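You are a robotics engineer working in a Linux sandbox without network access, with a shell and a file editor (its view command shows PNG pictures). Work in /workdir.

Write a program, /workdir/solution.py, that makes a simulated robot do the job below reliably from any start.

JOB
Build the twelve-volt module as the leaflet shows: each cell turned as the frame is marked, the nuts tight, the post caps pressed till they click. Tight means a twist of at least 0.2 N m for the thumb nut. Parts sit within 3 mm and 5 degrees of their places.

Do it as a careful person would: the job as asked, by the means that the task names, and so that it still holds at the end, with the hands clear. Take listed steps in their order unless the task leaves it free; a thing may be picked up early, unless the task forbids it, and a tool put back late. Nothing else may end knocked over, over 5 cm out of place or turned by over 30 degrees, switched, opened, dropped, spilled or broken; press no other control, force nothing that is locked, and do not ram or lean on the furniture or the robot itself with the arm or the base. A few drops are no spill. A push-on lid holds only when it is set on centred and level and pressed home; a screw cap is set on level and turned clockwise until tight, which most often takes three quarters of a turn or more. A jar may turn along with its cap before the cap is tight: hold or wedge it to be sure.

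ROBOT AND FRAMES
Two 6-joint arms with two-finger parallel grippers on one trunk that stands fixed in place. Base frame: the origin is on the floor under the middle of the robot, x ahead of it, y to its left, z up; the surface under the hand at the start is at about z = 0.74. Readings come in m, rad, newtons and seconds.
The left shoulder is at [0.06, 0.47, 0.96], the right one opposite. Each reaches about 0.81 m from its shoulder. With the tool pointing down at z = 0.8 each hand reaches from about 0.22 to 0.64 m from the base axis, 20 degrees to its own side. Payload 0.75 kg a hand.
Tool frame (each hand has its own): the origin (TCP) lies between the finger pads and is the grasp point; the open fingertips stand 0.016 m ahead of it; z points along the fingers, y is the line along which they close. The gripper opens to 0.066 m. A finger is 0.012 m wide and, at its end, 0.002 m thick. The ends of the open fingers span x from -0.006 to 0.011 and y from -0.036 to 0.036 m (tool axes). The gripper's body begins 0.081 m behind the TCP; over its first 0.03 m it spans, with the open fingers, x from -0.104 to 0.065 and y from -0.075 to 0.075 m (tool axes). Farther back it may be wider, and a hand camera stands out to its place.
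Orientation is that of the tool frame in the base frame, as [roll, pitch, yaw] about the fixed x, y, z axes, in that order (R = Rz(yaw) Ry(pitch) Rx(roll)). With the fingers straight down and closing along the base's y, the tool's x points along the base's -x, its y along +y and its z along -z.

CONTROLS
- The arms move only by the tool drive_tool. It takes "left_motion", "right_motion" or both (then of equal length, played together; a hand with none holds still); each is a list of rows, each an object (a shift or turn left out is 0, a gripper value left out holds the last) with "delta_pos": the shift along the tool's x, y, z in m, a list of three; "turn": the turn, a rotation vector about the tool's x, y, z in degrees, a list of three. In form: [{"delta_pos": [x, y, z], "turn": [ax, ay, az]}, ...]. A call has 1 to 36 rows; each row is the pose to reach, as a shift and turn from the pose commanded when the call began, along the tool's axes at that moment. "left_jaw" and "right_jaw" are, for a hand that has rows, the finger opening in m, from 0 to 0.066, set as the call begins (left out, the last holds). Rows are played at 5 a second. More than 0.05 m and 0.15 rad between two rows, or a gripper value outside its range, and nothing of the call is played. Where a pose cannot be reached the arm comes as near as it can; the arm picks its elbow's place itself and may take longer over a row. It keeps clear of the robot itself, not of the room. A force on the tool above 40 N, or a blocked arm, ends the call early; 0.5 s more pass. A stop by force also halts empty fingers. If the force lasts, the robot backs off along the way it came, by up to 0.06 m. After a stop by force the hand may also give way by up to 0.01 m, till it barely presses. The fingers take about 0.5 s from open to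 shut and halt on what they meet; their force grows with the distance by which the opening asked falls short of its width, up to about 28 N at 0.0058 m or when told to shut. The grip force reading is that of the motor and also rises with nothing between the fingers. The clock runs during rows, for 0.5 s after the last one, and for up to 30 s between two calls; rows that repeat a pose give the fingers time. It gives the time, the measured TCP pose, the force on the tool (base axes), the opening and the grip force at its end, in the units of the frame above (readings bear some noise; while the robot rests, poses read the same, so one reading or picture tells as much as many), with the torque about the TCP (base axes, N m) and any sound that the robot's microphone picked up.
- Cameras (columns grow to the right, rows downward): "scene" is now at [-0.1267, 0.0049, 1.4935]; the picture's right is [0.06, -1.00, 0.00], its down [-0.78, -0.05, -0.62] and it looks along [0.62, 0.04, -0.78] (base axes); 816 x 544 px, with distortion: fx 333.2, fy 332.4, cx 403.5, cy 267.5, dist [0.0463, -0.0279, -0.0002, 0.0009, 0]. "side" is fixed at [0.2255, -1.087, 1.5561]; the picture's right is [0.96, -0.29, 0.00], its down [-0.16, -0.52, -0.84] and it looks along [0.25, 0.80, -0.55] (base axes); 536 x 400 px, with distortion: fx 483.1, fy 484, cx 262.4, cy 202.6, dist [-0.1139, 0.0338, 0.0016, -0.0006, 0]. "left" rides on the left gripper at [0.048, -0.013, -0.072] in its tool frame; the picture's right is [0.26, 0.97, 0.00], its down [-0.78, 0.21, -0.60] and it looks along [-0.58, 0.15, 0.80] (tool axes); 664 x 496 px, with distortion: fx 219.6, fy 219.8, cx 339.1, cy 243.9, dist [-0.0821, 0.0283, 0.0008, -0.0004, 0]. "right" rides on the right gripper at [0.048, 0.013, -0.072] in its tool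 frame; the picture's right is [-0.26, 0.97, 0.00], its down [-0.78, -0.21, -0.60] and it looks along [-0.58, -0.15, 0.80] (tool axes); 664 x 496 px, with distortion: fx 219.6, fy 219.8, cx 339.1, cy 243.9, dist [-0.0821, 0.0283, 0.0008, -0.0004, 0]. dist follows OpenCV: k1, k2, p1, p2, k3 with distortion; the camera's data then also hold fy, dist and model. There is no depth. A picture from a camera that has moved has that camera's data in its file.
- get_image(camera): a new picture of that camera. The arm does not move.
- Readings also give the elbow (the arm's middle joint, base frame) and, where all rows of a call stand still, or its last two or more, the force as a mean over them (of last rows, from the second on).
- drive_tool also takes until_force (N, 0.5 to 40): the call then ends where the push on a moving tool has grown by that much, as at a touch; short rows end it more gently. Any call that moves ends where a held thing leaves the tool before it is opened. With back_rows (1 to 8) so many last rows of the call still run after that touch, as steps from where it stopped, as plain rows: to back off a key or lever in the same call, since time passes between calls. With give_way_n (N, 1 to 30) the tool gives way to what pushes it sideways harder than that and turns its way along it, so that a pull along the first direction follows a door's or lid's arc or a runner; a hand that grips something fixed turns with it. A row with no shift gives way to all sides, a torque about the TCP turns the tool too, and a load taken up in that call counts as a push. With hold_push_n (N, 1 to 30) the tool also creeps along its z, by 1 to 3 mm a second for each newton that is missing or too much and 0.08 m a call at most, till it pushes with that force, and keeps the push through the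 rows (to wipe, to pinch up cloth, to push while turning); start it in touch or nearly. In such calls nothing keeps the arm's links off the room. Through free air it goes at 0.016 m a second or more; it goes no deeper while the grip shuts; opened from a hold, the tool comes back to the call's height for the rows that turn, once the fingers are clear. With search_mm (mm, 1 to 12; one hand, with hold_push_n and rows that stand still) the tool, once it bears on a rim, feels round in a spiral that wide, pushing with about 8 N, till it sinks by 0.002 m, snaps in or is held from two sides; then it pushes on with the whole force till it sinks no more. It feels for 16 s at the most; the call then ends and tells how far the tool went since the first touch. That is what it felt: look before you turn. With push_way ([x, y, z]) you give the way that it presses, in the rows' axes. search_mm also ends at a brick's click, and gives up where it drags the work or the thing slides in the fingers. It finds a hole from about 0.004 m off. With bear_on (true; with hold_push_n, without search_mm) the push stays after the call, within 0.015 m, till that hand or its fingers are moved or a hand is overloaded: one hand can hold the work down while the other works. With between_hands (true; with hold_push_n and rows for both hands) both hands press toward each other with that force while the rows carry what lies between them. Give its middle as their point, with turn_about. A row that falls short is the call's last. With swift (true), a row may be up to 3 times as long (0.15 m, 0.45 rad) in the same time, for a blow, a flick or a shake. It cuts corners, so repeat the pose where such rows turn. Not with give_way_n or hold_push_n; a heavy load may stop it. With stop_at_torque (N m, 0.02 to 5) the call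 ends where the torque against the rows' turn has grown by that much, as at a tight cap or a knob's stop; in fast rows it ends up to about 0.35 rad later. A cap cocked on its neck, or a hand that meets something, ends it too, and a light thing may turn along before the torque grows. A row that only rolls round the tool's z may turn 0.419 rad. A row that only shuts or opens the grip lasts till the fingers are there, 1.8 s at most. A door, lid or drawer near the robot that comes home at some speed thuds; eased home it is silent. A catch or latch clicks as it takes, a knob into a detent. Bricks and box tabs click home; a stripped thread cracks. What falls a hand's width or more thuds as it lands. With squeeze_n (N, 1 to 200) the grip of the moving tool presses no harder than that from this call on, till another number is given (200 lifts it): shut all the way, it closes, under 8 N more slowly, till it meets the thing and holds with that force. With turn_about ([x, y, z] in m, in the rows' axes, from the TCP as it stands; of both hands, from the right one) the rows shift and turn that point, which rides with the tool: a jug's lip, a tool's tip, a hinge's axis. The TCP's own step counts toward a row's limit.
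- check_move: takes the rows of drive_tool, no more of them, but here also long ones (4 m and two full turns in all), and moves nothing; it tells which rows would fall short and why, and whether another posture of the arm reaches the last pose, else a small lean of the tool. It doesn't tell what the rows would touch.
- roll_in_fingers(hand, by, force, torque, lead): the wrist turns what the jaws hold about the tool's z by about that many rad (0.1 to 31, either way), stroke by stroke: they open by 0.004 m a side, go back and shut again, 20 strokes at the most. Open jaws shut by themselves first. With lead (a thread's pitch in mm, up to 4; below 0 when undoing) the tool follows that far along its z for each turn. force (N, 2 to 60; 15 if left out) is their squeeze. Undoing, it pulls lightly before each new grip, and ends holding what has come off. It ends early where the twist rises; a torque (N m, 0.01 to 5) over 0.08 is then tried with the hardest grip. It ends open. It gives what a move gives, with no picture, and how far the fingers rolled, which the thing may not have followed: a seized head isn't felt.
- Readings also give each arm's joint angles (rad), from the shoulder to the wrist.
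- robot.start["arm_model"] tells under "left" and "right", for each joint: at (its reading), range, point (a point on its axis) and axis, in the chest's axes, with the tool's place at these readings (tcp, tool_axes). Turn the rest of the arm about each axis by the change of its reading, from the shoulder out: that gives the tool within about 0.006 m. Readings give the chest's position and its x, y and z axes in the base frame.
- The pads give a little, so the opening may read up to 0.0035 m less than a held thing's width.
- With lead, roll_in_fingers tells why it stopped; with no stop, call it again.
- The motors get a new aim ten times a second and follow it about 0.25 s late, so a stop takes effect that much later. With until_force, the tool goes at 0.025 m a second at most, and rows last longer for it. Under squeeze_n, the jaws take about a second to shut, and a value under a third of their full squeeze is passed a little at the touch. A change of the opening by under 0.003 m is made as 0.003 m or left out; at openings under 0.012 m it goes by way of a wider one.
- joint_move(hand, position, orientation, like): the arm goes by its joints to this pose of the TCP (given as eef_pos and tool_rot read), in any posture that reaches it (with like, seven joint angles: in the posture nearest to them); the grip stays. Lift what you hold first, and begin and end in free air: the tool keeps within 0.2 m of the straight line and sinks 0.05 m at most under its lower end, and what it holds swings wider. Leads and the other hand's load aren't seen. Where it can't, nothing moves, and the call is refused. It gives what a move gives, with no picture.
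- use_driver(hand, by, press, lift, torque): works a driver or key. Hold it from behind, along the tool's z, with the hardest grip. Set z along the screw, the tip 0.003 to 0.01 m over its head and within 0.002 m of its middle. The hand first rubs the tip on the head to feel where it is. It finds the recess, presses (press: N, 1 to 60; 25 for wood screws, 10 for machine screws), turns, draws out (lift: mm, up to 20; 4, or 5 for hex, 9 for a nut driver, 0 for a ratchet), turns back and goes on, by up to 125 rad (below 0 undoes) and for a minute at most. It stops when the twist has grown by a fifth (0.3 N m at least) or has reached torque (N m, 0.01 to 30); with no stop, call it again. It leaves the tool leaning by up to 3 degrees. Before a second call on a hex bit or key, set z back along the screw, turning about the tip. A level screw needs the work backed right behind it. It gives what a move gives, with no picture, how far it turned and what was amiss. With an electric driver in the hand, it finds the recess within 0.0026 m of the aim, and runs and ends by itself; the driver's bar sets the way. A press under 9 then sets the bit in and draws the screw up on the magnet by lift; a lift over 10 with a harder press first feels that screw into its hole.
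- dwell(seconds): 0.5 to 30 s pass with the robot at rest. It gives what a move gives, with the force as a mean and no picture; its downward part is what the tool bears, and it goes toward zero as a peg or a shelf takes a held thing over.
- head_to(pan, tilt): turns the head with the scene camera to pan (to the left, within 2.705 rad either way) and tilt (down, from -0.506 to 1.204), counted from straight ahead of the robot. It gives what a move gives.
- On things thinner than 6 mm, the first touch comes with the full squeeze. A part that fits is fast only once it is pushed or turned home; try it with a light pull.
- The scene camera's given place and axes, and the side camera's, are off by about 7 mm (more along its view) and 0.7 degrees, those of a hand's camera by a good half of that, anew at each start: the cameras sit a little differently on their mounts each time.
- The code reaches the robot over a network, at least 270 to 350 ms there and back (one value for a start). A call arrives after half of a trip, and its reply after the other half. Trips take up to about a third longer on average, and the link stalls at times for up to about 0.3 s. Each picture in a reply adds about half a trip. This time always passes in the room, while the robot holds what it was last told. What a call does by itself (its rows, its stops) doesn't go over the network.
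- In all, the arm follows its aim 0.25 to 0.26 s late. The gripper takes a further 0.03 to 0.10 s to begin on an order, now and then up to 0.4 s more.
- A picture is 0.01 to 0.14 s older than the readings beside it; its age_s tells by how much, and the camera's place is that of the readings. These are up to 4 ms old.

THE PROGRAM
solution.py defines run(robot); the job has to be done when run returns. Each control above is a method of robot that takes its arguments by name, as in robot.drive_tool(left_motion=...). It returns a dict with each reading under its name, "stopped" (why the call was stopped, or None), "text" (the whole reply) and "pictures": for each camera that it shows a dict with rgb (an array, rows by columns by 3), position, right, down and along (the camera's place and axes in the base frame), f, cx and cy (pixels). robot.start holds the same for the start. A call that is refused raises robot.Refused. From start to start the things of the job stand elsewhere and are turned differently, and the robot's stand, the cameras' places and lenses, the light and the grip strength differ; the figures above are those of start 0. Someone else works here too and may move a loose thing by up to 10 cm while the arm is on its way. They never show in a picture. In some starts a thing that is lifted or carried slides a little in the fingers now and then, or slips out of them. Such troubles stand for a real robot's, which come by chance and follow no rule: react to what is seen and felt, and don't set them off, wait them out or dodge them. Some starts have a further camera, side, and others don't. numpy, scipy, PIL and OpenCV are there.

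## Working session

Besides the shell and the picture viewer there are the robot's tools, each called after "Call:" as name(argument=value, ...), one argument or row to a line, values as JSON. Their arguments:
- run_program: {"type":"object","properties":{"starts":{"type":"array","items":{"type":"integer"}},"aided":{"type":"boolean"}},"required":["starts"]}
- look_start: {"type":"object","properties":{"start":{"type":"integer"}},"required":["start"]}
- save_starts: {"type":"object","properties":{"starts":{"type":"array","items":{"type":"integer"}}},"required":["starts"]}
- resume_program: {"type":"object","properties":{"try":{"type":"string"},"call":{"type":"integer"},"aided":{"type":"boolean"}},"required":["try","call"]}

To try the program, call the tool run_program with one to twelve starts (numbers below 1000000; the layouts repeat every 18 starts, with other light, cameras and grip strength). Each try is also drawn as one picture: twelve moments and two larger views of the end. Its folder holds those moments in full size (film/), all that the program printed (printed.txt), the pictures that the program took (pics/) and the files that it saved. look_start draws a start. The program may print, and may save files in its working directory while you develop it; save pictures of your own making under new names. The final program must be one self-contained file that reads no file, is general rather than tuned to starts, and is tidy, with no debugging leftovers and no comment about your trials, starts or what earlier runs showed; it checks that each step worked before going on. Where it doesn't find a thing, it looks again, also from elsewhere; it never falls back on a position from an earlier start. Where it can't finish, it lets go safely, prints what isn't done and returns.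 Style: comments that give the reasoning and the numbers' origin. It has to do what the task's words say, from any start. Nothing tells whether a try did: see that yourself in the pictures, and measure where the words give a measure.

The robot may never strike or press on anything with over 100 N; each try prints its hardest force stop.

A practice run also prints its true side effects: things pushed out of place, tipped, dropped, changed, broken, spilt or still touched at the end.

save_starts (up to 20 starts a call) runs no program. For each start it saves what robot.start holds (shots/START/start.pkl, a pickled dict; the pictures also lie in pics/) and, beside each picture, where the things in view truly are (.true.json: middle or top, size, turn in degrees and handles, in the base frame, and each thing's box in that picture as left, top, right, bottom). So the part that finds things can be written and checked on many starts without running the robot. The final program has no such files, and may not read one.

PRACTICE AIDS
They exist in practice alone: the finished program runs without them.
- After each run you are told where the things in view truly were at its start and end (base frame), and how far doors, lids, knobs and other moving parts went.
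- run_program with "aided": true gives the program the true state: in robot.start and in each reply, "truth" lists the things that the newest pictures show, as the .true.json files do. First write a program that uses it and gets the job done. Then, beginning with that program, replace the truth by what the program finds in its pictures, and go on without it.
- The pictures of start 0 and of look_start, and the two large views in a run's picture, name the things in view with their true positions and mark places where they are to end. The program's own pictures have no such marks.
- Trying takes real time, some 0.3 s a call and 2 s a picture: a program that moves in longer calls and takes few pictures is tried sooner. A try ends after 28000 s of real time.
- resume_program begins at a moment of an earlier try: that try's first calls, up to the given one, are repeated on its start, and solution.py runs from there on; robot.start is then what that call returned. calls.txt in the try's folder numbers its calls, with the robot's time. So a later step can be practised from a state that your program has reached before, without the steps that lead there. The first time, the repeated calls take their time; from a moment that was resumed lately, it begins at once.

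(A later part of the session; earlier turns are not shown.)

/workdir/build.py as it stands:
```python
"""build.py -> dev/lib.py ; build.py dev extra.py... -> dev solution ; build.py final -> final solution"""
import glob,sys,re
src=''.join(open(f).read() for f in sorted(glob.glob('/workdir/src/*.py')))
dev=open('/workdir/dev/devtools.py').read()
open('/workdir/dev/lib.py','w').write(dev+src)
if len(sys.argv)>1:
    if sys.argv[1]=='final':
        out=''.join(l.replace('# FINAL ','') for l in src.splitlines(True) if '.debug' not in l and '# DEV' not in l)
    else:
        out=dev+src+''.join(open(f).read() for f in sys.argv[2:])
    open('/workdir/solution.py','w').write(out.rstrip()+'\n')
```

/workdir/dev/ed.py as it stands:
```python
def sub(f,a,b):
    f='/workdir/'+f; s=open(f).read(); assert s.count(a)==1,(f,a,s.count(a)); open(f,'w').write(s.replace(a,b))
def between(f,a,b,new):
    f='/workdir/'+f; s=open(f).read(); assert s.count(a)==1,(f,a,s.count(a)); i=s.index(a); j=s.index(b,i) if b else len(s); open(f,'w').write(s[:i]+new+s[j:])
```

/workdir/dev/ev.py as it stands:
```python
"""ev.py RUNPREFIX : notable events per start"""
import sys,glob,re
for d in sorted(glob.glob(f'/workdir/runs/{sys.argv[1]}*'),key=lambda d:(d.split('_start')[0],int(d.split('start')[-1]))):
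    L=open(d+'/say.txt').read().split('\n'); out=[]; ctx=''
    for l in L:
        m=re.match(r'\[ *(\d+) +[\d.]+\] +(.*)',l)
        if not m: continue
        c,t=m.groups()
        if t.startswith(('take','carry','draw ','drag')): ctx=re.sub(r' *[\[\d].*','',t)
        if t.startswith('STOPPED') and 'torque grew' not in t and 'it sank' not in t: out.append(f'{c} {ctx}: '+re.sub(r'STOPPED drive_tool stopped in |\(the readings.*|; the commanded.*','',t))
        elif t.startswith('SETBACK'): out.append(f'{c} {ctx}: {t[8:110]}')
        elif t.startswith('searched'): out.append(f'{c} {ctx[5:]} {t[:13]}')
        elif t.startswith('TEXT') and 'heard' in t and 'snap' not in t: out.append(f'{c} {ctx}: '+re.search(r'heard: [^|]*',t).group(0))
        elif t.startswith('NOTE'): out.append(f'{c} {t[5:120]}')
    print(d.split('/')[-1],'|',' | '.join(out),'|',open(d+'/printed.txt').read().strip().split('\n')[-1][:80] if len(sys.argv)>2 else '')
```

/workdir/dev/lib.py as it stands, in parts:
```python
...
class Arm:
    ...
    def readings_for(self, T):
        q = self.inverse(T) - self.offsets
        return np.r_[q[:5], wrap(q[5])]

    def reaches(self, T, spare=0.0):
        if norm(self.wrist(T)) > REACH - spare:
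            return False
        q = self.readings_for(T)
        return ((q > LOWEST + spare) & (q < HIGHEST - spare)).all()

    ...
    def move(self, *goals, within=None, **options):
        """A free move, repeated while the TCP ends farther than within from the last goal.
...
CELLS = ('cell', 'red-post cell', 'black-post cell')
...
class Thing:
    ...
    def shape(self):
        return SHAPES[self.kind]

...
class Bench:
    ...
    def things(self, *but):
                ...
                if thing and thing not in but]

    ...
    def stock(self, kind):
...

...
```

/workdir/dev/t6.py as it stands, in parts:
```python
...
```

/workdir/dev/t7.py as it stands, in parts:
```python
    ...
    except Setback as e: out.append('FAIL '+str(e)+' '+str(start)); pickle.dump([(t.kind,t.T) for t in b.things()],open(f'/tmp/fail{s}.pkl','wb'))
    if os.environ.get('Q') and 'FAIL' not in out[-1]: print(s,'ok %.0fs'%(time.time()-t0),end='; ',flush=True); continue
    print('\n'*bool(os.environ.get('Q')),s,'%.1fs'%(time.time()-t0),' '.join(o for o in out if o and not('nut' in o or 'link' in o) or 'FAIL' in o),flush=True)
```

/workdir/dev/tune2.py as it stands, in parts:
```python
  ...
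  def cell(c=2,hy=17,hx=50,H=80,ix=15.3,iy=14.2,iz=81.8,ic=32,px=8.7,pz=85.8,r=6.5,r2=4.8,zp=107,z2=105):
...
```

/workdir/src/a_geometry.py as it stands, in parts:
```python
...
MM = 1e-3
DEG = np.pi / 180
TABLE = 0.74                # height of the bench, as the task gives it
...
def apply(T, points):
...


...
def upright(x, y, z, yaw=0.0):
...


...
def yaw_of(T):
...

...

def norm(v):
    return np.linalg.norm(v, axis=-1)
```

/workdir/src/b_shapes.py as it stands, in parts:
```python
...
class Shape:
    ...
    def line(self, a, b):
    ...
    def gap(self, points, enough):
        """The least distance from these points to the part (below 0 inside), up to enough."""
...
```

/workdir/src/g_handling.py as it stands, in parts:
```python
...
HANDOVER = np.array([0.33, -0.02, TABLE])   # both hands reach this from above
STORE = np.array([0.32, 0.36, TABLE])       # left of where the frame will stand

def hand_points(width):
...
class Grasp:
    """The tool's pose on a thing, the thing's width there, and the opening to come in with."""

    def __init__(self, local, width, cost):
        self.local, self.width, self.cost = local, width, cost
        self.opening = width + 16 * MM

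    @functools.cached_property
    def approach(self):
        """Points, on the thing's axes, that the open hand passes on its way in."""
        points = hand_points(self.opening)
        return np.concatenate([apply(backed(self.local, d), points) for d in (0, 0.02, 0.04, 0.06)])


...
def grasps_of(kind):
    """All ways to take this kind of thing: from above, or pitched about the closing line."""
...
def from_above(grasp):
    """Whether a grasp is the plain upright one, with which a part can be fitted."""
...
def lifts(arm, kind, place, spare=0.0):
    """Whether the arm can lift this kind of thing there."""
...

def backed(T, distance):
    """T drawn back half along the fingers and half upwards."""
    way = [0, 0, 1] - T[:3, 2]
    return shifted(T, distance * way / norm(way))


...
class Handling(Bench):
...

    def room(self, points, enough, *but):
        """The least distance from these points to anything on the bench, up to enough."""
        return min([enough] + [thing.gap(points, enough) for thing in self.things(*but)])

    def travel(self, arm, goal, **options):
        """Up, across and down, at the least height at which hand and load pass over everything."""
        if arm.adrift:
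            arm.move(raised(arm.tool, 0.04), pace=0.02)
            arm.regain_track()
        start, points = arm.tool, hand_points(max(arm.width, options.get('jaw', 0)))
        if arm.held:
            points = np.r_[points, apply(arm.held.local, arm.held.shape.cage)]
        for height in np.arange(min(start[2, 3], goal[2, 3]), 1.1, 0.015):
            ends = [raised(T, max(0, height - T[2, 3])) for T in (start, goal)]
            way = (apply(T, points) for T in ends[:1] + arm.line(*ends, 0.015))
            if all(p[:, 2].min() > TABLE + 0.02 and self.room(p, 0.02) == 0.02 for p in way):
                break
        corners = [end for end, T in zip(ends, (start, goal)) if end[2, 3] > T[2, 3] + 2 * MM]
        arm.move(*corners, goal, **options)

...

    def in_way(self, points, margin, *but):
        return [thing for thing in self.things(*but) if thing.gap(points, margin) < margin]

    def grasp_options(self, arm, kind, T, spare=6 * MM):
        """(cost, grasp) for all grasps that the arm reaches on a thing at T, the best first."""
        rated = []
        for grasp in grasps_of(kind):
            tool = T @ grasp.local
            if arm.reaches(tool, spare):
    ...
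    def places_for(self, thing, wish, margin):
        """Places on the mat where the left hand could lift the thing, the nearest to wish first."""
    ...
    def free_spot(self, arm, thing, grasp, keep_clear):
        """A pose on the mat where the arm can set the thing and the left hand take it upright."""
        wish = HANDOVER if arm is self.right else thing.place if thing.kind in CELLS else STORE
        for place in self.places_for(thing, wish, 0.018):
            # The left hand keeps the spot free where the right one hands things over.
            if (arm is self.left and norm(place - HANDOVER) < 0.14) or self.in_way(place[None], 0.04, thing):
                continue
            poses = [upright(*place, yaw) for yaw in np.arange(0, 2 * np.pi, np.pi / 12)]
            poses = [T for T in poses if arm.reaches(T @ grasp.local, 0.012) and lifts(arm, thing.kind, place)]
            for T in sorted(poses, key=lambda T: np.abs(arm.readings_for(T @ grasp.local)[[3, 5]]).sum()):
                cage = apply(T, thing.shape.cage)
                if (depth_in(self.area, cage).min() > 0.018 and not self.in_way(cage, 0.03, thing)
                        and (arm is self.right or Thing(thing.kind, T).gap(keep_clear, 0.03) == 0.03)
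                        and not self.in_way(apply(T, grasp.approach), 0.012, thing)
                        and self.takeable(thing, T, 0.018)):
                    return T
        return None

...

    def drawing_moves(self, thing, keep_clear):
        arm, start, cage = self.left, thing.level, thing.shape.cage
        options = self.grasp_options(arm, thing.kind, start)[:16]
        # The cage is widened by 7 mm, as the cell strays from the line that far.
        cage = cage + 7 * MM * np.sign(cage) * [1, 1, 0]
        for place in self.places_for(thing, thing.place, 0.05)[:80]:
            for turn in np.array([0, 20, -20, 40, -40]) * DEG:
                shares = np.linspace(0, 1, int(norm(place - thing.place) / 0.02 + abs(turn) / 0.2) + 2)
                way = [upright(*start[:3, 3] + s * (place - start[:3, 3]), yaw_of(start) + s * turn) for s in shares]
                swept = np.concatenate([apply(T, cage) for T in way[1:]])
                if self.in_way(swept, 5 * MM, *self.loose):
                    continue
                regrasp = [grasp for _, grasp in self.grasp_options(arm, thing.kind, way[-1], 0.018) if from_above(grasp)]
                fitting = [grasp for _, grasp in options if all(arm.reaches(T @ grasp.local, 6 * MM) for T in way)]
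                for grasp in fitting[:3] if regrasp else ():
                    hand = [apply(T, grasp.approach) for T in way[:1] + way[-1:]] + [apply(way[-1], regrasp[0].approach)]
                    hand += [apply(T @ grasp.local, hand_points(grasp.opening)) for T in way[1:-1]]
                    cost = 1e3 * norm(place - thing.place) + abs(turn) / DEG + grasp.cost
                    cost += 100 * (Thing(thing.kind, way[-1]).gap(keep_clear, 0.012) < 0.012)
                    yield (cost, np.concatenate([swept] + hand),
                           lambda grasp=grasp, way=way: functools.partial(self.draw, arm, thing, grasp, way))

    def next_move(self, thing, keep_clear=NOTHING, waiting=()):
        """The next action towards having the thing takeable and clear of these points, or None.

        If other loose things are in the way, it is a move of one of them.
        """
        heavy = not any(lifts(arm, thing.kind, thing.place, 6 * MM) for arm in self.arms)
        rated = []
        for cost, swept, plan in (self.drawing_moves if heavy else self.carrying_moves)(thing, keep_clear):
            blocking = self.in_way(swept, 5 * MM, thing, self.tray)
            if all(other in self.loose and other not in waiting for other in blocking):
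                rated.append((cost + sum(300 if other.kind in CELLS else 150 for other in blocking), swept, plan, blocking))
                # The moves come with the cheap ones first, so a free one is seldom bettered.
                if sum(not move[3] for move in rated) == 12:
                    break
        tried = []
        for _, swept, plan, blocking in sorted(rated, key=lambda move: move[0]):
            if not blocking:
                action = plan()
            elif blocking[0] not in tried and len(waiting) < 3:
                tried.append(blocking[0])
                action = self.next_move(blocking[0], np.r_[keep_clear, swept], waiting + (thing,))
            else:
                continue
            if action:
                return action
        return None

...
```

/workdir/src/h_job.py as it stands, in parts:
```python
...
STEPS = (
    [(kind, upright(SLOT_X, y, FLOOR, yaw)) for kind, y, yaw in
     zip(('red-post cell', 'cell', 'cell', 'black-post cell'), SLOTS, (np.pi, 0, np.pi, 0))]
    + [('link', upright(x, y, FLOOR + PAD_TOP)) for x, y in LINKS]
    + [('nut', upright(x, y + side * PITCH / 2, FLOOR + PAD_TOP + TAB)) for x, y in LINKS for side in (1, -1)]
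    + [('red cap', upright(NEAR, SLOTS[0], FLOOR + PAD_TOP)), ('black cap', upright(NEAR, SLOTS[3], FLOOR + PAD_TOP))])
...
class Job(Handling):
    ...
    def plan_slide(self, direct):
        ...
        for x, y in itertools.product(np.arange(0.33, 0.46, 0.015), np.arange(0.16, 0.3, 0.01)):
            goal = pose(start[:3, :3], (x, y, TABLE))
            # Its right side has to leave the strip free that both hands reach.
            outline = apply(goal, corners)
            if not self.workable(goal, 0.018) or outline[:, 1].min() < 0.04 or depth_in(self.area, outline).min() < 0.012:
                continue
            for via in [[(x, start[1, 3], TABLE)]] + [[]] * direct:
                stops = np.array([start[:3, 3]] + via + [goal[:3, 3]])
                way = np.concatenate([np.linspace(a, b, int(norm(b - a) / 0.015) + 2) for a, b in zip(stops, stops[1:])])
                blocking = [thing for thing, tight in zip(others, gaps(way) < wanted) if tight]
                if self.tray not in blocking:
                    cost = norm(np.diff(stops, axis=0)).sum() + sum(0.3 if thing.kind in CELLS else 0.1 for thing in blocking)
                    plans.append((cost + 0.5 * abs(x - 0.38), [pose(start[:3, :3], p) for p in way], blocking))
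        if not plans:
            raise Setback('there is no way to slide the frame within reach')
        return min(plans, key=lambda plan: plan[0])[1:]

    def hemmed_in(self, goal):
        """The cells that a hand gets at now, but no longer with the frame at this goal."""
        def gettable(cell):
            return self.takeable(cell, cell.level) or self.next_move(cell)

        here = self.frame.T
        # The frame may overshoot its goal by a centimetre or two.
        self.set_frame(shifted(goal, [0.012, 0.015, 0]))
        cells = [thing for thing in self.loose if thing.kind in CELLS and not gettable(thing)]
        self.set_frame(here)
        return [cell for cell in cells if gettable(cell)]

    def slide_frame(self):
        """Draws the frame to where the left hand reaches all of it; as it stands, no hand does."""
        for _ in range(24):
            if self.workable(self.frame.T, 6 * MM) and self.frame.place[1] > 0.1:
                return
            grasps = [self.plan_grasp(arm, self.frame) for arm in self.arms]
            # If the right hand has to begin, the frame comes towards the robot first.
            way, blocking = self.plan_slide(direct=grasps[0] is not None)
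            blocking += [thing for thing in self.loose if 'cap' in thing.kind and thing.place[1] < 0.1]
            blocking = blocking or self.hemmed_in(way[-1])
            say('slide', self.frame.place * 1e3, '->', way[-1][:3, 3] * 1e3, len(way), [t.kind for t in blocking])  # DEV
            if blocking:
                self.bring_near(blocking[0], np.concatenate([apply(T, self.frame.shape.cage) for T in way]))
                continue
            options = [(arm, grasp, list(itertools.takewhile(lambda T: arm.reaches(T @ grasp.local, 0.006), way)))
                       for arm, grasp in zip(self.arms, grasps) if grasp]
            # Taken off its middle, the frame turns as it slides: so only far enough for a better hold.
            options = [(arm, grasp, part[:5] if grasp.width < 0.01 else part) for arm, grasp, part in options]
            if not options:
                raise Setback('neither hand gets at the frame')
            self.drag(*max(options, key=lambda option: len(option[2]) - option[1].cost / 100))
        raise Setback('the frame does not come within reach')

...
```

View /tmp/v.png

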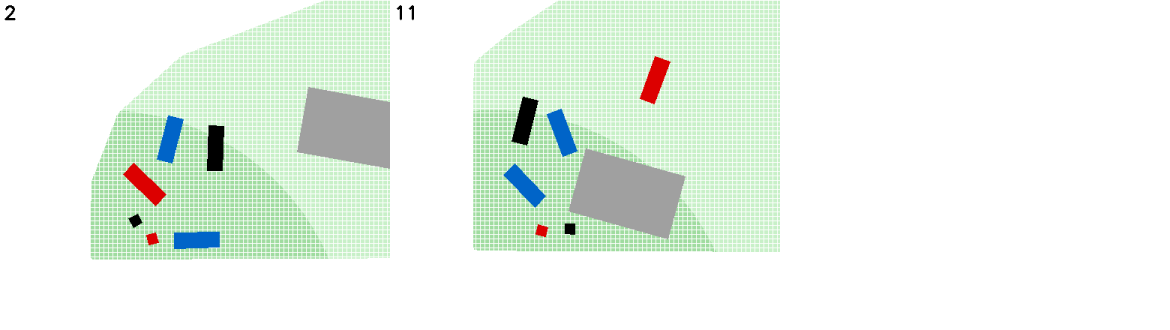

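```bash
cd /workdir/dev; python3 -m cProfile -s cumtime t7.py 4 2>&1 | head -45 | cut -c1-150
```

```text
 4 89.5s l0:red c>(32,36) l0:black>(36,40) DRAGl20(54,7) DRAGl20(41,17) l0:cell(58,30)~(56,32) l20:red-p(67,23)~(54,26) | | l30:cell(74,35)~(56,36) | 
         42228485 function calls (42212022 primitive calls) in 90.160 seconds

   Ordered by: cumulative time

   ncalls  tottime  percall  cumtime  percall filename:lineno(function)
    532/1    0.005    0.000   90.160   90.160 {built-in method builtins.exec}
        1    0.001    0.001   90.160   90.160 t7.py:1(<module>)
    26/23    0.046    0.002   86.864    3.777 lib.py:1638(next_move)
       15    0.002    0.000   71.128    4.742 lib.py:1776(slide_frame)
        2    0.000    0.000   68.579   34.290 lib.py:1764(hemmed_in)
        8    0.019    0.002   68.579    8.572 lib.py:1766(gettable)
    60710    0.106    0.000   46.297    0.001 lib.py:1076(gap)
     5628    0.055    0.000   46.121    0.008 lib.py:1483(in_way)
     3323    0.576    0.000   40.559    0.012 lib.py:1616(drawing_moves)
    62504   14.518    0.000   34.999    0.001 lib.py:239(gap)
   504631    1.005    0.000   29.788    0.000 lib.py:846(readings_for)
   458546    1.671    0.000   28.421    0.000 lib.py:850(reaches)
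   504633    9.314    0.000   23.838    0.000 lib.py:834(inverse)
  2265801   23.054    0.000   23.054    0.000 {method 'reduce' of 'numpy.ufunc' objects}
     1284    0.752    0.001   22.736    0.018 lib.py:1486(grasp_options)
   443812    0.215    0.000   18.667    0.000 {method 'all' of 'numpy.ndarray' objects}
   443818    0.139    0.000   18.451    0.000 _methods.py:66(_all)
       15    0.000    0.000   18.370    1.225 lib.py:1820(fetch)
       15    0.004    0.000   18.312    1.221 lib.py:1665(bring_near)
    23211    0.066    0.000   15.799    0.001 {built-in method builtins.all}
   228230    0.344    0.000   15.493    0.000 lib.py:1629(<genexpr>)
   153865   11.905    0.000   11.937    0.000 lib.py:73(apply)
  1674525    1.199    0.000    9.987    0.000 lib.py:125(norm)
  1674525    4.939    0.000    8.614    0.000 _linalg.py:2623(norm)
   505712    3.312    0.000    4.779    0.000 _index_tricks_impl.py:344(__getitem__)
  1009284    0.851    0.000    4.220    0.000 fromnumeric.py:2241(clip)
  1009441    0.465    0.000    3.372    0.000 fromnumeric.py:51(_wrapfunc)
  1009266    0.765    0.000    2.625    0.000 {method 'clip' of 'numpy.generic' objects}
  1086239    2.237    0.000    2.237    0.000 lib.py:831(wrist)
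    70439    0.038    0.000    2.235    0.000 {method 'max' of 'numpy.ndarray' objects}
    70458    0.021    0.000    2.199    0.000 _methods.py:41(_amax)
        4    0.030    0.007    1.934    0.483 lib.py:1733(plan_slide)
  3072644    1.923    0.000    1.923    0.000 {built-in method numpy.array}
  1009284    1.860    0.000    1.860    0.000 _methods.py:98(_clip)
   538771    1.162    0.000    1.784    0.000 lib.py:90(rot_z)
   506830    1.058    0.000    1.632    0.000 lib.py:85(rot_y)
      462    0.708    0.002    1.571    0.003 lib.py:1741(gaps)
       72    0.004    0.000    1.332    0.018 __init__.py:1(<module>)
       61    0.001    0.000    0.945    0.015 lib.py:1497(plan_grasp)
```

```bash
cd /workdir/dev; python3 - <<'E'
from ed import *
G='src/g_handling.py'; H='src/h_job.py'
between(G,"    def room(self, points, enough, *but):","    def travel(",'''    def in_way(self, points, margin, *but):
        """The things that come nearer than margin to these points."""
        low, high = points.min(0) - margin, points.max(0) + margin
        return [thing for thing in self.things(*but)
                if norm(thing.place - np.clip(thing.place, low, high)) < thing.shape.radius
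                and thing.gap(points, margin) < margin]

''')
sub(G,"""    def in_way(self, points, margin, *but):
        return [thing for thing in self.things(*but) if thing.gap(points, margin) < margin]

""","")
sub(G,"self.room(p, 0.02) == 0.02","not self.in_way(p, 0.02)")
sub('src/b_shapes.py',"""    @functools.cached_property
    def cage(self):""","""    @functools.cached_property
    def radius(self):
        return norm(self.cage).max()

    @functools.cached_property
    def cage(self):""")
sub('src/a_geometry.py',"""def norm(v):
    return np.linalg.norm(v, axis=-1)
""",'''def norm(v):
    return np.sqrt(np.square(v).sum(-1))


def polyline(stops, step):
    """Points at most step apart on the straight legs from stop to stop."""
    stops = np.array(stops)
    legs = [np.linspace(a, b, int(norm(b - a) / step) + 2)[1:] for a, b in zip(stops, stops[1:])]
    return np.concatenate([stops[:1]] + legs)
''')
sub(H,"""                way = np.concatenate([np.linspace(a, b, int(norm(b - a) / 0.015) + 2) for a, b in zip(stops, stops[1:])])
""","""                way = polyline(stops, 0.015)
""")
between(G,"    def drawing_moves(self, thing, keep_clear):","    def next_move(",'''    def drawing_ways(self, thing, keep_clear):
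        """(cost, poses, swept points) of ways into lifting reach: straight, or sideways first."""
        # The cell's foot, widened by the 7 mm that it strays from the line.
        foot = thing.shape.cage[thing.shape.cage[:, 2] < MM]
        foot = foot + 7 * MM * np.sign(foot) * [1, 1, 0]
        for place, turn in itertools.product(self.places_for(thing, thing.place, 0.05)[:80],
                                             np.array([0, 20, -20, 40, -40]) * DEG):
            for via in ([], [(thing.place[0], place[1], TABLE)]):
                points = polyline([np.r_[thing.place[:2], TABLE]] + via + [place], 0.02)
                way = [upright(*p, yaw) for p, yaw in zip(points, yaw_of(thing.T) + np.linspace(0, turn, len(points)))]
                swept = np.concatenate([apply(T, foot) for T in way[1:]])
                blocking = self.in_way(swept, 5 * MM, thing)
                if all(other in self.loose for other in blocking):
                    cost = 1e3 * norm(np.diff(points, axis=0)).sum() + abs(turn) / DEG
                    cost += 100 * (Thing(thing.kind, way[-1]).gap(keep_clear, 0.012) < 0.012)
                    yield cost + bother(blocking), cost, way, swept

    def drawing_moves(self, thing, keep_clear):
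        arm = self.left
        options = [grasp for _, grasp in self.grasp_options(arm, thing.kind, thing.level)[:16]]
        for _, cost, way, swept in sorted(self.drawing_ways(thing, keep_clear), key=lambda found: found[0]):
            # At the end of the way the hand has to take it anew, from above.
            regrasps = [grasp for grasp in grasps_of(thing.kind) if from_above(grasp) and arm.reaches(way[-1] @ grasp.local, 0.018)]
            fitting = (grasp for grasp in options if all(arm.reaches(T @ grasp.local, 6 * MM) for T in way[::-2]))
            for grasp in itertools.islice(fitting, 3 if regrasps else 0):
                hand = [apply(T, grasp.approach) for T in (way[0], way[-1])] + [apply(way[-1], regrasps[0].approach)]
                hand += [apply(T @ grasp.local, hand_points(grasp.opening)) for T in way[1:-1]]
                yield (cost + grasp.cost, np.concatenate([swept] + hand),
                       lambda grasp=grasp, way=way: functools.partial(self.draw, arm, thing, grasp, way))

''')
sub(G,"""                rated.append((cost + sum(300 if other.kind in CELLS else 150 for other in blocking), swept, plan, blocking))
                # The moves come with the cheap ones first, so a free one is seldom bettered.
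                if sum(not move[3] for move in rated) == 12:
                    break
""","""                rated.append((cost + bother(blocking), swept, plan, blocking))
                # The moves come with the cheap ones first, so the later ones are seldom better.
                if sum(not move[3] for move in rated) == 12 or len(rated) == 100:
                    break
""")
sub(G,"def backed(T, distance):",'''def bother(things):
    """The cost of clearing these things away, counted as millimetres of way."""
    return sum(300 if thing.kind in CELLS else 150 for thing in things)


def backed(T, distance):''')
sub(G,"STORE = np.array([0.32, 0.36, TABLE])       # left of where the frame will stand","STORE = np.array([0.26, 0.55, TABLE])       # the near left corner: things are packed from there")
sub(G,"wish = HANDOVER if arm is self.right else thing.place if thing.kind in CELLS else STORE","wish = HANDOVER if arm is self.right else STORE")
sub(G,"""            for T in sorted(poses, key=lambda T: np.abs(arm.readings_for(T @ grasp.local)[[3, 5]]).sum()):
""","""            for T in sorted(poses, key=lambda T: np.abs(arm.readings_for(T @ grasp.local)[[3, 5]]).sum()):
""")
sub(G,"""            poses = [upright(*place, yaw) for yaw in np.arange(0, 2 * np.pi, np.pi / 12)]
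""","""            # Cells pack closest when they stand square.
            poses = [upright(*place, yaw * DEG) for yaw in range(0, 360, 90 if thing.kind in CELLS else 15)]
""")
between(H,"    def hemmed_in(self, goal):","    def slide_frame(self):","")
sub(H,"""            blocking += [thing for thing in self.loose if 'cap' in thing.kind and thing.place[1] < 0.1]
            blocking = blocking or self.hemmed_in(way[-1])
""","""            # Caps would be left between the frame and the handover, and the first cell behind the frame.
            blocking = [thing for thing in self.loose if 'cap' in thing.kind and thing.place[1] < 0.1] + blocking
            if os.environ.get('RF', '1') == '1':  # DEV
              blocking += [cell for cell in self.stock(STEPS[0][0]) if not lifts(self.left, cell.kind, cell.place, 6 * MM)]
""")
sub('dev/t7.py',"print(s,'ok %.0fs'%(time.time()-t0),end='; ',flush=True)","print('%d:%d/%.0fs'%(s,sum(o[:1] in('l','r','D') and not('nut' in o or 'link' in o) for o in out),time.time()-t0),end=' ',flush=True)")
E
cd ..; python3 build.py; cd dev; (RF=1 python3 t7.py > /tmp/a.txt & RF=0 Q=1 python3 t7.py > /tmp/b.txt; wait); cat /tmp/a.txt /tmp/b.txt
```

```text
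 0 5.4s l0:black>(34,54) l0:red c>(34,48) l25:red-p(66,21)~(50,20) l0:red-p>(42,54) DRAGl30(41,17) | | l0:cell(57,28)~(54,30) | l25:black(72,41)~(58,40) |
 1 6.3s l0:red c>(32,54) l10:black>(32,48) l0:red-p(56,21)~(52,22) l0:red-p>(38,48) DRAGl45(41,16) | l0:cell(58,31)~(56,32) | l0:cell(62,37)~(56,38) | |
 2 7.5s l15:red c>(32,46) l35:black>(38,46) l0:cell(49,13)~(46,14) l0:cell>(38,40) l0:cell>(32,30) l40:red-p(64,12)~(56,32) DRAGr25(44,3) DRAGl0(42,17) | | | l40:black(74,22)~(56,32) |
 3 5.6s l0:red c>(34,54) l0:black>(34,48) l0:cell>(42,54) l55:red-p(68,12)~(52,22) l0:red-p>(34,38) DRAGl20(41,16) | | l10:cell(64,35)~(58,40) | l0:black(62,48)~(58,48) |
 4 6.4s l0:red c>(32,54) l0:black>(32,48) l20:red-p(67,23)~(52,22) l0:red-p>(40,54) DRAGl20(54,7) DRAGl20(41,17) | l0:cell(58,30)~(56,32) | l30:cell(74,35)~(56,36) | l15:black(70,42)~(58,42) |
 5 2.4s l0:red c>(32,54) l0:black>(32,60) DRAGl10(42,17) | | l0:cell(65,47)~(58,42) | |
 6 8.2s l0:red c>(28,52) l0:black>(34,52) l30:red-p(62,14)~(48,16) l0:red-p>(32,46) DRAGr25(35,10) DRAGl0(35,17) | | l10:cell(64,27)~(54,26) | l0:black(59,34)~(56,34) |
 7 5.2s l0:red c>(34,54) l10:black>(34,48) l0:cell>(42,54) l25:red-p(67,21)~(54,30) l0:red-p>(34,38) DRAGl25(44,17) | | l20:cell(69,30)~(58,44) | |
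 8 8.7s l10:red c>(28,44) l10:black>(34,44) l0:red-p(47,10)~(44,12) l0:red-p>(32,36) l0:black>(44,44) DRAGr0(42,-1) DRAGl15(39,16) | l10:cell(61,23)~(54,26) | l25:cell(65,15)~(54,26) | |
 9 5.1s l30:red c>(34,52) l0:black>(34,46) l15:red-p(61,15)~(50,18) l0:red-p>(42,48) DRAGr45(41,8) DRAGl0(41,17) | | l0:cell(58,25)~(54,26) | l20:black(70,41)~(58,42) |
 10 7.4s l35:red c>(32,48) l15:black>(38,48) l0:cell>(32,38) l45:red-p(63,6)~(48,16) l0:red-p>(42,40) DRAGr15(51,-3) DRAGl40(39,17) | | l20:cell(65,17)~(54,30) | |
 11 6.9s l15:red c>(34,48) l0:black>(34,42) l0:cell(51,17)~(50,18) l0:cell>(40,44) l0:black>(48,44) l35:red-p(67,11)~(50,18) l0:red-p>(48,34) DRAGr30(44,2) DRAGl0(41,17) | | l15:cell(65,27)~(56,32) | |
 12 4.7s l0:red c>(32,54) l0:black>(32,60) l0:red-p(55,22)~(54,26) DRAGl30(39,16) | | l25:cell(68,28)~(56,32) | |
 13 5.2s l0:red c>(34,54) l10:red-p(61,25)~(54,26) l0:red-p>(38,60) l0:black>(34,46) DRAGl30(44,18) | l0:cell(59,32)~(56,34) | l10:cell(67,43)~(58,44) | |
 14 5.8s l0:red c>(34,54) l10:black>(34,48) l20:red-p(62,18)~(50,18) l0:red-p>(40,48) DRAGl35(41,16) | l0:cell(59,27)~(54,30) | l0:cell(61,35)~(56,34) | l10:black(65,48)~(58,48) |
 15 5.7s l0:black>(32,54) l0:red c>(32,48) l10:red-p(60,21)~(52,22) l0:red-p>(38,54) DRAGl20(53,7) DRAGl20(39,17) | l0:cell(60,38)~(58,40) | l0:cell(60,27)~(54,28) | |
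 16 5.6s l0:red c>(32,54) l10:black>(32,48) l0:red-p>(38,54) DRAGl30(54,6) DRAGl20(42,16) | l0:cell(63,38)~(58,40) | l10:cell(61,27)~(56,32) | l0:black(64,48)~(58,48) |
 17 7.5s l0:red c>(32,52) r0:black>(32,-1) l0:black>(32,46) l0:cell>(40,48) l35:red-p(66,16)~(52,22) DRAGr45(38,9) DRAGl0(38,16) | | | l10:black(66,31)~(56,32) |
0:7/8s 1:6/5s 2:9/7s 3:7/7s 4:8/7s 5:4/2s 6:8/8s 7:6/5s 8:9/9s 9:8/7s 10:7/8s 11:9/8s 12:5/4s 13:7/5s 14:7/6s 15:8/7s 16:8/6s 17:8/7s 
```

```bash
cd /workdir/dev; (RF=1 Q=1 python3 t7.py $(seq 100 135) $(seq 200 235) > /tmp/a.txt & RF=0 Q=1 python3 t7.py $(seq 100 135) $(seq 200 235) > /tmp/b.txt; wait); grep -c FAIL /tmp/a.txt /tmp/b.txt; grep FAIL /tmp/a.txt | cut -c1-420; grep FAIL /tmp/b.txt | cut -c1-5 | tr '\n' ' '
```

```text
/tmp/a.txt:3
/tmp/b.txt:3
 102 6.4s l15:red c>(32,46) l35:black>(38,46) l0:red-p(50,12)~(46,14) l0:red-p>(38,40) l0:black>(32,30) DRAGr25(44,3) DRAGl0(42,17) | l45:cell(68,22)~(56,36) | FAIL neither hand gets at the cell [('frame', 56, -9, -10), ('red-p', 50, 12, -156), ('cell', 71, 14, 35), ('cell', 68, 22, -149), ('black', 50, 23, 147)]
 226 4.1s l10:red c>(28,44) l10:black>(34,44) l0:black>(32,38) FAIL neither hand gets at the red-post cell [('frame', 52, -12, -3), ('red-p', 65, 11, -147), ('cell', 60, 17, 28), ('cell', 73, 23, -166), ('black', 47, 24, -157)]
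 230 3.8s [red-post cell moved] l0:red c>(32,54) l0:black>(32,60) l0:red-p>(38,54) DRAGl30(41,16) | l30:cell(74,41)~(58,40) | FAIL neither hand gets at the cell [('frame', 53, 3, 3), ('red-p', 48, 27, -135), ('cell', 74, 27, 30), ('cell', 74, 41, 167), ('black', 67, 48, -168)]
 102   226   230  
```

Call:
run_program(
  starts=[2,3,6,10],
  aided=true,
)

```text
start 2: the program ran to its end; ended at 1794 s after 863 calls; force stops 1, the hardest at 40 N; side effects: none; picture: runs/024_start2/film.png
truly, at the start (base frame, m): module frame middle [0.564, -0.086, 0.762], turned -100.0 degrees; red-post cell middle [0.638, 0.117, 0.793], turned -77.0 degrees; two-stud cell middle [0.487, 0.13, 0.79], turned 54.0 degrees; two-stud cell middle [0.53, 0.215, 0.79], turned -83.0 degrees; black-post cell middle [0.735, 0.224, 0.793], turned -92.0 degrees; sleeved copper link middle [0.73, -0.357, 0.747], turned -67.0 degrees; sleeved copper link middle [0.456, -0.373, 0.747], turned -88.0 degrees; sleeved copper link middle [0.624, -0.498, 0.747], turned -72.0 degrees; thumb nut middle [0.534, -0.271, 0.753], turned -87.0 degrees; thumb nut middle [0.537, -0.321, 0.753], turned -87.0 degrees; thumb nut middle [0.539, -0.371, 0.753], turned -87.0 degrees; thumb nut middle [0.586, -0.268, 0.753], turned -87.0 degrees; thumb nut middle [0.589, -0.318, 0.753], turned -87.0 degrees; thumb nut middle [0.591, -0.368, 0.753], turned -87.0 degrees; red post cap middle [0.404, -0.054, 0.753], turned -64.0 degrees; black post cap middle [0.388, -0.145, 0.753], turned -83.0 degrees
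truly, at the end (base frame, m): module frame middle [0.405, 0.168, 0.762], turned -106.0 degrees; red-post cell middle [0.43, 0.232, 0.802], turned -106.0 degrees; two-stud cell middle [0.405, 0.144, 0.799], turned -106.0 degrees; two-stud cell middle [0.418, 0.189, 0.799], turned 74.0 degrees; black-post cell middle [0.393, 0.1, 0.802], turned 74.0 degrees; sleeved copper link middle [0.382, 0.175, 0.842], turned -107.0 degrees; sleeved copper link middle [0.455, 0.201, 0.842], turned -108.0 degrees; sleeved copper link middle [0.43, 0.112, 0.842], turned 73.0 degrees; thumb nut middle [0.461, 0.224, 0.846], turned -100.0 degrees; thumb nut middle [0.387, 0.197, 0.846], turned -141.0 degrees; thumb nut middle [0.436, 0.135, 0.846], turned -100.0 degrees; thumb nut middle [0.449, 0.18, 0.846], turned -99.0 degrees; thumb nut middle [0.374, 0.153, 0.846], turned -102.0 degrees; thumb nut middle [0.424, 0.091, 0.846], turned -98.0 degrees; red post cap middle [0.399, 0.241, 0.848], turned -168.0 degrees; black post cap middle [0.363, 0.109, 0.848], turned 8.0 degrees
The module is built.
ended well at 1793.7 863

start 3: the program ran to its end; ended at 1759 s after 825 calls; force stops 0; side effects: none; picture: runs/024_start3/film.png
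truly, at the start (base frame, m): module frame middle [0.519, 0.04, 0.762], turned -90.0 degrees; red-post cell middle [0.684, 0.122, 0.793], turned -81.0 degrees; two-stud cell middle [0.52, 0.276, 0.79], turned 72.0 degrees; two-stud cell middle [0.643, 0.348, 0.79], turned -127.0 degrees; black-post cell middle [0.623, 0.479, 0.793], turned -68.0 degrees; sleeved copper link middle [0.713, -0.28, 0.747], turned -68.0 degrees; sleeved copper link middle [0.641, -0.26, 0.747], turned -85.0 degrees; sleeved copper link middle [0.613, -0.363, 0.747], turned -76.0 degrees; thumb nut middle [0.462, -0.17, 0.753], turned -71.0 degrees; thumb nut middle [0.478, -0.218, 0.753], turned -71.0 degrees; thumb nut middle [0.494, -0.265, 0.753], turned -71.0 degrees; thumb nut middle [0.511, -0.154, 0.753], turned -71.0 degrees; thumb nut middle [0.527, -0.201, 0.753], turned -71.0 degrees; thumb nut middle [0.543, -0.248, 0.753], turned -71.0 degrees; red post cap middle [0.402, 0.094, 0.753], turned -92.0 degrees; black post cap middle [0.417, 0.004, 0.753], turned -88.0 degrees
truly, at the end (base frame, m): module frame middle [0.376, 0.161, 0.762], turned -91.0 degrees; red-post cell middle [0.384, 0.23, 0.802], turned -91.0 degrees; two-stud cell middle [0.384, 0.184, 0.799], turned 88.0 degrees; two-stud cell middle [0.383, 0.138, 0.799], turned -92.0 degrees; black-post cell middle [0.381, 0.092, 0.802], turned 88.0 degrees; sleeved copper link middle [0.352, 0.161, 0.842], turned -93.0 degrees; sleeved copper link middle [0.416, 0.206, 0.842], turned -93.0 degrees; sleeved copper link middle [0.415, 0.114, 0.842], turned -92.0 degrees; thumb nut middle [0.416, 0.23, 0.846], turned -144.0 degrees; thumb nut middle [0.352, 0.185, 0.846], turned -129.0 degrees; thumb nut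 middle [0.415, 0.137, 0.846], turned -149.0 degrees; thumb nut middle [0.416, 0.183, 0.846], turned -144.0 degrees; thumb nut middle [0.351, 0.139, 0.846], turned -166.0 degrees; thumb nut middle [0.413, 0.091, 0.846], turned -150.0 degrees; red post cap middle [0.352, 0.231, 0.848], turned -136.0 degrees; black post cap middle [0.349, 0.093, 0.848], turned -95.0 degrees
The module is built.
ended well at 1758.4 825

start 6: the program ran to its end; ended at 1929 s after 937 calls; force stops 1, the hardest at 40 N; side effects: none; picture: runs/024_start6/film.png
truly, at the start (base frame, m): module frame middle [0.541, -0.035, 0.762], turned -81.0 degrees; red-post cell middle [0.62, 0.14, 0.793], turned -74.0 degrees; two-stud cell middle [0.494, 0.24, 0.79], turned 112.0 degrees; two-stud cell middle [0.641, 0.274, 0.79], turned -81.0 degrees; black-post cell middle [0.59, 0.338, 0.793], turned -86.0 degrees; sleeved copper link middle [0.69, -0.328, 0.747], turned -121.0 degrees; sleeved copper link middle [0.436, -0.393, 0.747], turned -84.0 degrees; sleeved copper link middle [0.536, -0.433, 0.747], turned -109.0 degrees; thumb nut middle [0.517, -0.22, 0.753], turned -96.0 degrees; thumb nut middle [0.512, -0.27, 0.753], turned -96.0 degrees; thumb nut middle [0.507, -0.32, 0.753], turned -96.0 degrees; thumb nut middle [0.568, -0.226, 0.753], turned -96.0 degrees; thumb nut middle [0.563, -0.275, 0.753], turned -96.0 degrees; thumb nut middle [0.558, -0.325, 0.753], turned -96.0 degrees; red post cap middle [0.371, 0.072, 0.753], turned -74.0 degrees; black post cap middle [0.331, 0.02, 0.753], turned -52.0 degrees
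truly, at the end (base frame, m): module frame middle [0.345, 0.165, 0.762], turned -86.0 degrees; red-post cell middle [0.346, 0.233, 0.802], turned -86.0 degrees; two-stud cell middle [0.35, 0.188, 0.799], turned 94.0 degrees; two-stud cell middle [0.353, 0.142, 0.799], turned -87.0 degrees; black-post cell middle [0.357, 0.097, 0.802], turned 94.0 degrees; sleeved copper link middle [0.32, 0.162, 0.842], turned -89.0 degrees; sleeved copper link middle [0.38, 0.212, 0.842], turned 92.0 degrees; sleeved copper link middle [0.388, 0.121, 0.842], turned 93.0 degrees; thumb nut middle [0.378, 0.236, 0.846], turned -175.0 degrees; thumb nut middle [0.318, 0.185, 0.846], turned -147.0 degrees; thumb nut middle [0.385, 0.144, 0.846], turned -161.0 degrees; thumb nut middle [0.382, 0.19, 0.846], turned -143.0 degrees; thumb nut middle [0.321, 0.14, 0.846], turned -129.0 degrees; thumb nut middle [0.389, 0.099, 0.846], turned -138.0 degrees; red post cap middle [0.314, 0.231, 0.848], turned -86.0 degrees; black post cap middle [0.325, 0.095, 0.848], turned -78.0 degrees
The module is built.
ended well at 1929.2 937

start 10: the program ran to its end; ended at 887 s after 452 calls; force stops 2, the hardest at 52 N; side effects: none; picture: runs/024_start10/film.png
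truly, at the start (base frame, m): module frame middle [0.539, -0.091, 0.762], turned -93.0 degrees; red-post cell middle [0.629, 0.061, 0.793], turned -92.0 degrees; two-stud cell middle [0.646, 0.172, 0.79], turned 77.0 degrees; two-stud cell middle [0.52, 0.291, 0.79], turned -89.0 degrees; black-post cell middle [0.579, 0.37, 0.793], turned -103.0 degrees; sleeved copper link middle [0.719, -0.481, 0.747], turned -104.0 degrees; sleeved copper link middle [0.71, -0.342, 0.747], turned -63.0 degrees; sleeved copper link middle [0.446, -0.429, 0.747], turned -110.0 degrees; thumb nut middle [0.566, -0.278, 0.753], turned -90.0 degrees; thumb nut middle [0.566, -0.328, 0.753], turned -90.0 degrees; thumb nut middle [0.567, -0.378, 0.753], turned -90.0 degrees; thumb nut middle [0.618, -0.278, 0.753], turned -90.0 degrees; thumb nut middle [0.618, -0.328, 0.753], turned -90.0 degrees; thumb nut middle [0.619, -0.378, 0.753], turned -90.0 degrees; red post cap middle [0.376, -0.154, 0.753], turned -93.0 degrees; black post cap middle [0.364, -0.073, 0.753], turned -119.0 degrees
truly, at the end (base frame, m): module frame middle [0.383, 0.169, 0.762], turned -100.0 degrees; red-post cell middle [0.402, 0.236, 0.802], turned -100.0 degrees; two-stud cell middle [0.387, 0.145, 0.799], turned -100.0 degrees; two-stud cell middle [0.394, 0.19, 0.799], turned 80.0 degrees; black-post cell middle [0.379, 0.099, 0.802], turned 80.0 degrees; sleeved copper link middle [0.339, 0.375, 0.747], turned -178.0 degrees; sleeved copper link middle [0.36, 0.172, 0.842], turned -100.0 degrees; sleeved copper link middle [0.431, 0.207, 0.842], turned 80.0 degrees; thumb nut middle [0.566, -0.278, 0.753], turned -90.0 degrees; thumb nut middle [0.566, -0.328, 0.753], turned -90.0 degrees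; thumb nut middle [0.567, -0.378, 0.753], turned -90.0 degrees; thumb nut middle [0.618, -0.278, 0.753], turned -90.0 degrees; thumb nut middle [0.618, -0.328, 0.753], turned -90.0 degrees; thumb nut middle [0.619, -0.378, 0.753], turned -90.0 degrees; red post cap middle [0.321, 0.479, 0.753], turned 87.0 degrees; black post cap middle [0.377, 0.483, 0.753], turned -10.0 degrees
Not done, since the jaws missed the link: link, nut, nut, nut, nut, nut, nut, red cap, black cap
ended well at 886.8 452
```

```bash
cd /workdir/dev; python3 ev.py 024 x | cut -c1-1500; grep -n "SETBACK" ../runs/024_start10/say.txt | head -3
```

```text
024_start2 | 113 drag right: row 29 (right hand): the force on the tool passed its limit at 40 N  | ended well at 1793.7 863
024_start3 |  | ended well at 1758.4 825
024_start6 | 40 carry red cap left: Setback('the red cap is not to be seen') | 99 drag right: row 34 (right hand): the force on the tool passed its limit at 40 N  | ended well at 1929.2 937
024_start10 | 106 drag right: row 24 (right hand): the force on the tool passed its limit at 40 N  | 298 carry link right: row 16 (right hand): the held thing left the tool | 298 carry link right: Setback('the right arm stopped: stopped in row 16 (right hand): the held thing left the tool; the comm | 327 take link: row 8 (left hand): the held thing left the tool | 327 take link: heard: thud  | 327 take link: Setback('the left arm stopped: stopped in row 8 (left hand): the held thing left the tool; the command | 338 carry link left: Setback('the link is not to be seen') | 361 take link: Moved('the link does not go down on its seat') | 370 take link: Moved('the link does not go down on its seat') | 379 take link: Moved('the link does not go down on its seat') | 383 take link: row 1 (left hand): the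 force on the tool passed its limit at 52 N  | 399 take link: Setback('the jaws missed the link') | 414 take link: Setback('the jaws missed the link') | 429 take link: Setback('the jaws missed the link') | 447 take link: Setback('the jaws missed the link') | ended well at 886.8 452
355:[298  612.8] SETBACK Setback('the right arm stopped: stopped in row 16 (right hand): the held thing left the tool; the commanded pose is now the measured one')
405:[327  675.2] SETBACK Setback('the left arm stopped: stopped in row 8 (left hand): the held thing left the tool; the commanded pose is now the measured one')
443:[338  698.9] SETBACK Setback('the link is not to be seen')
```

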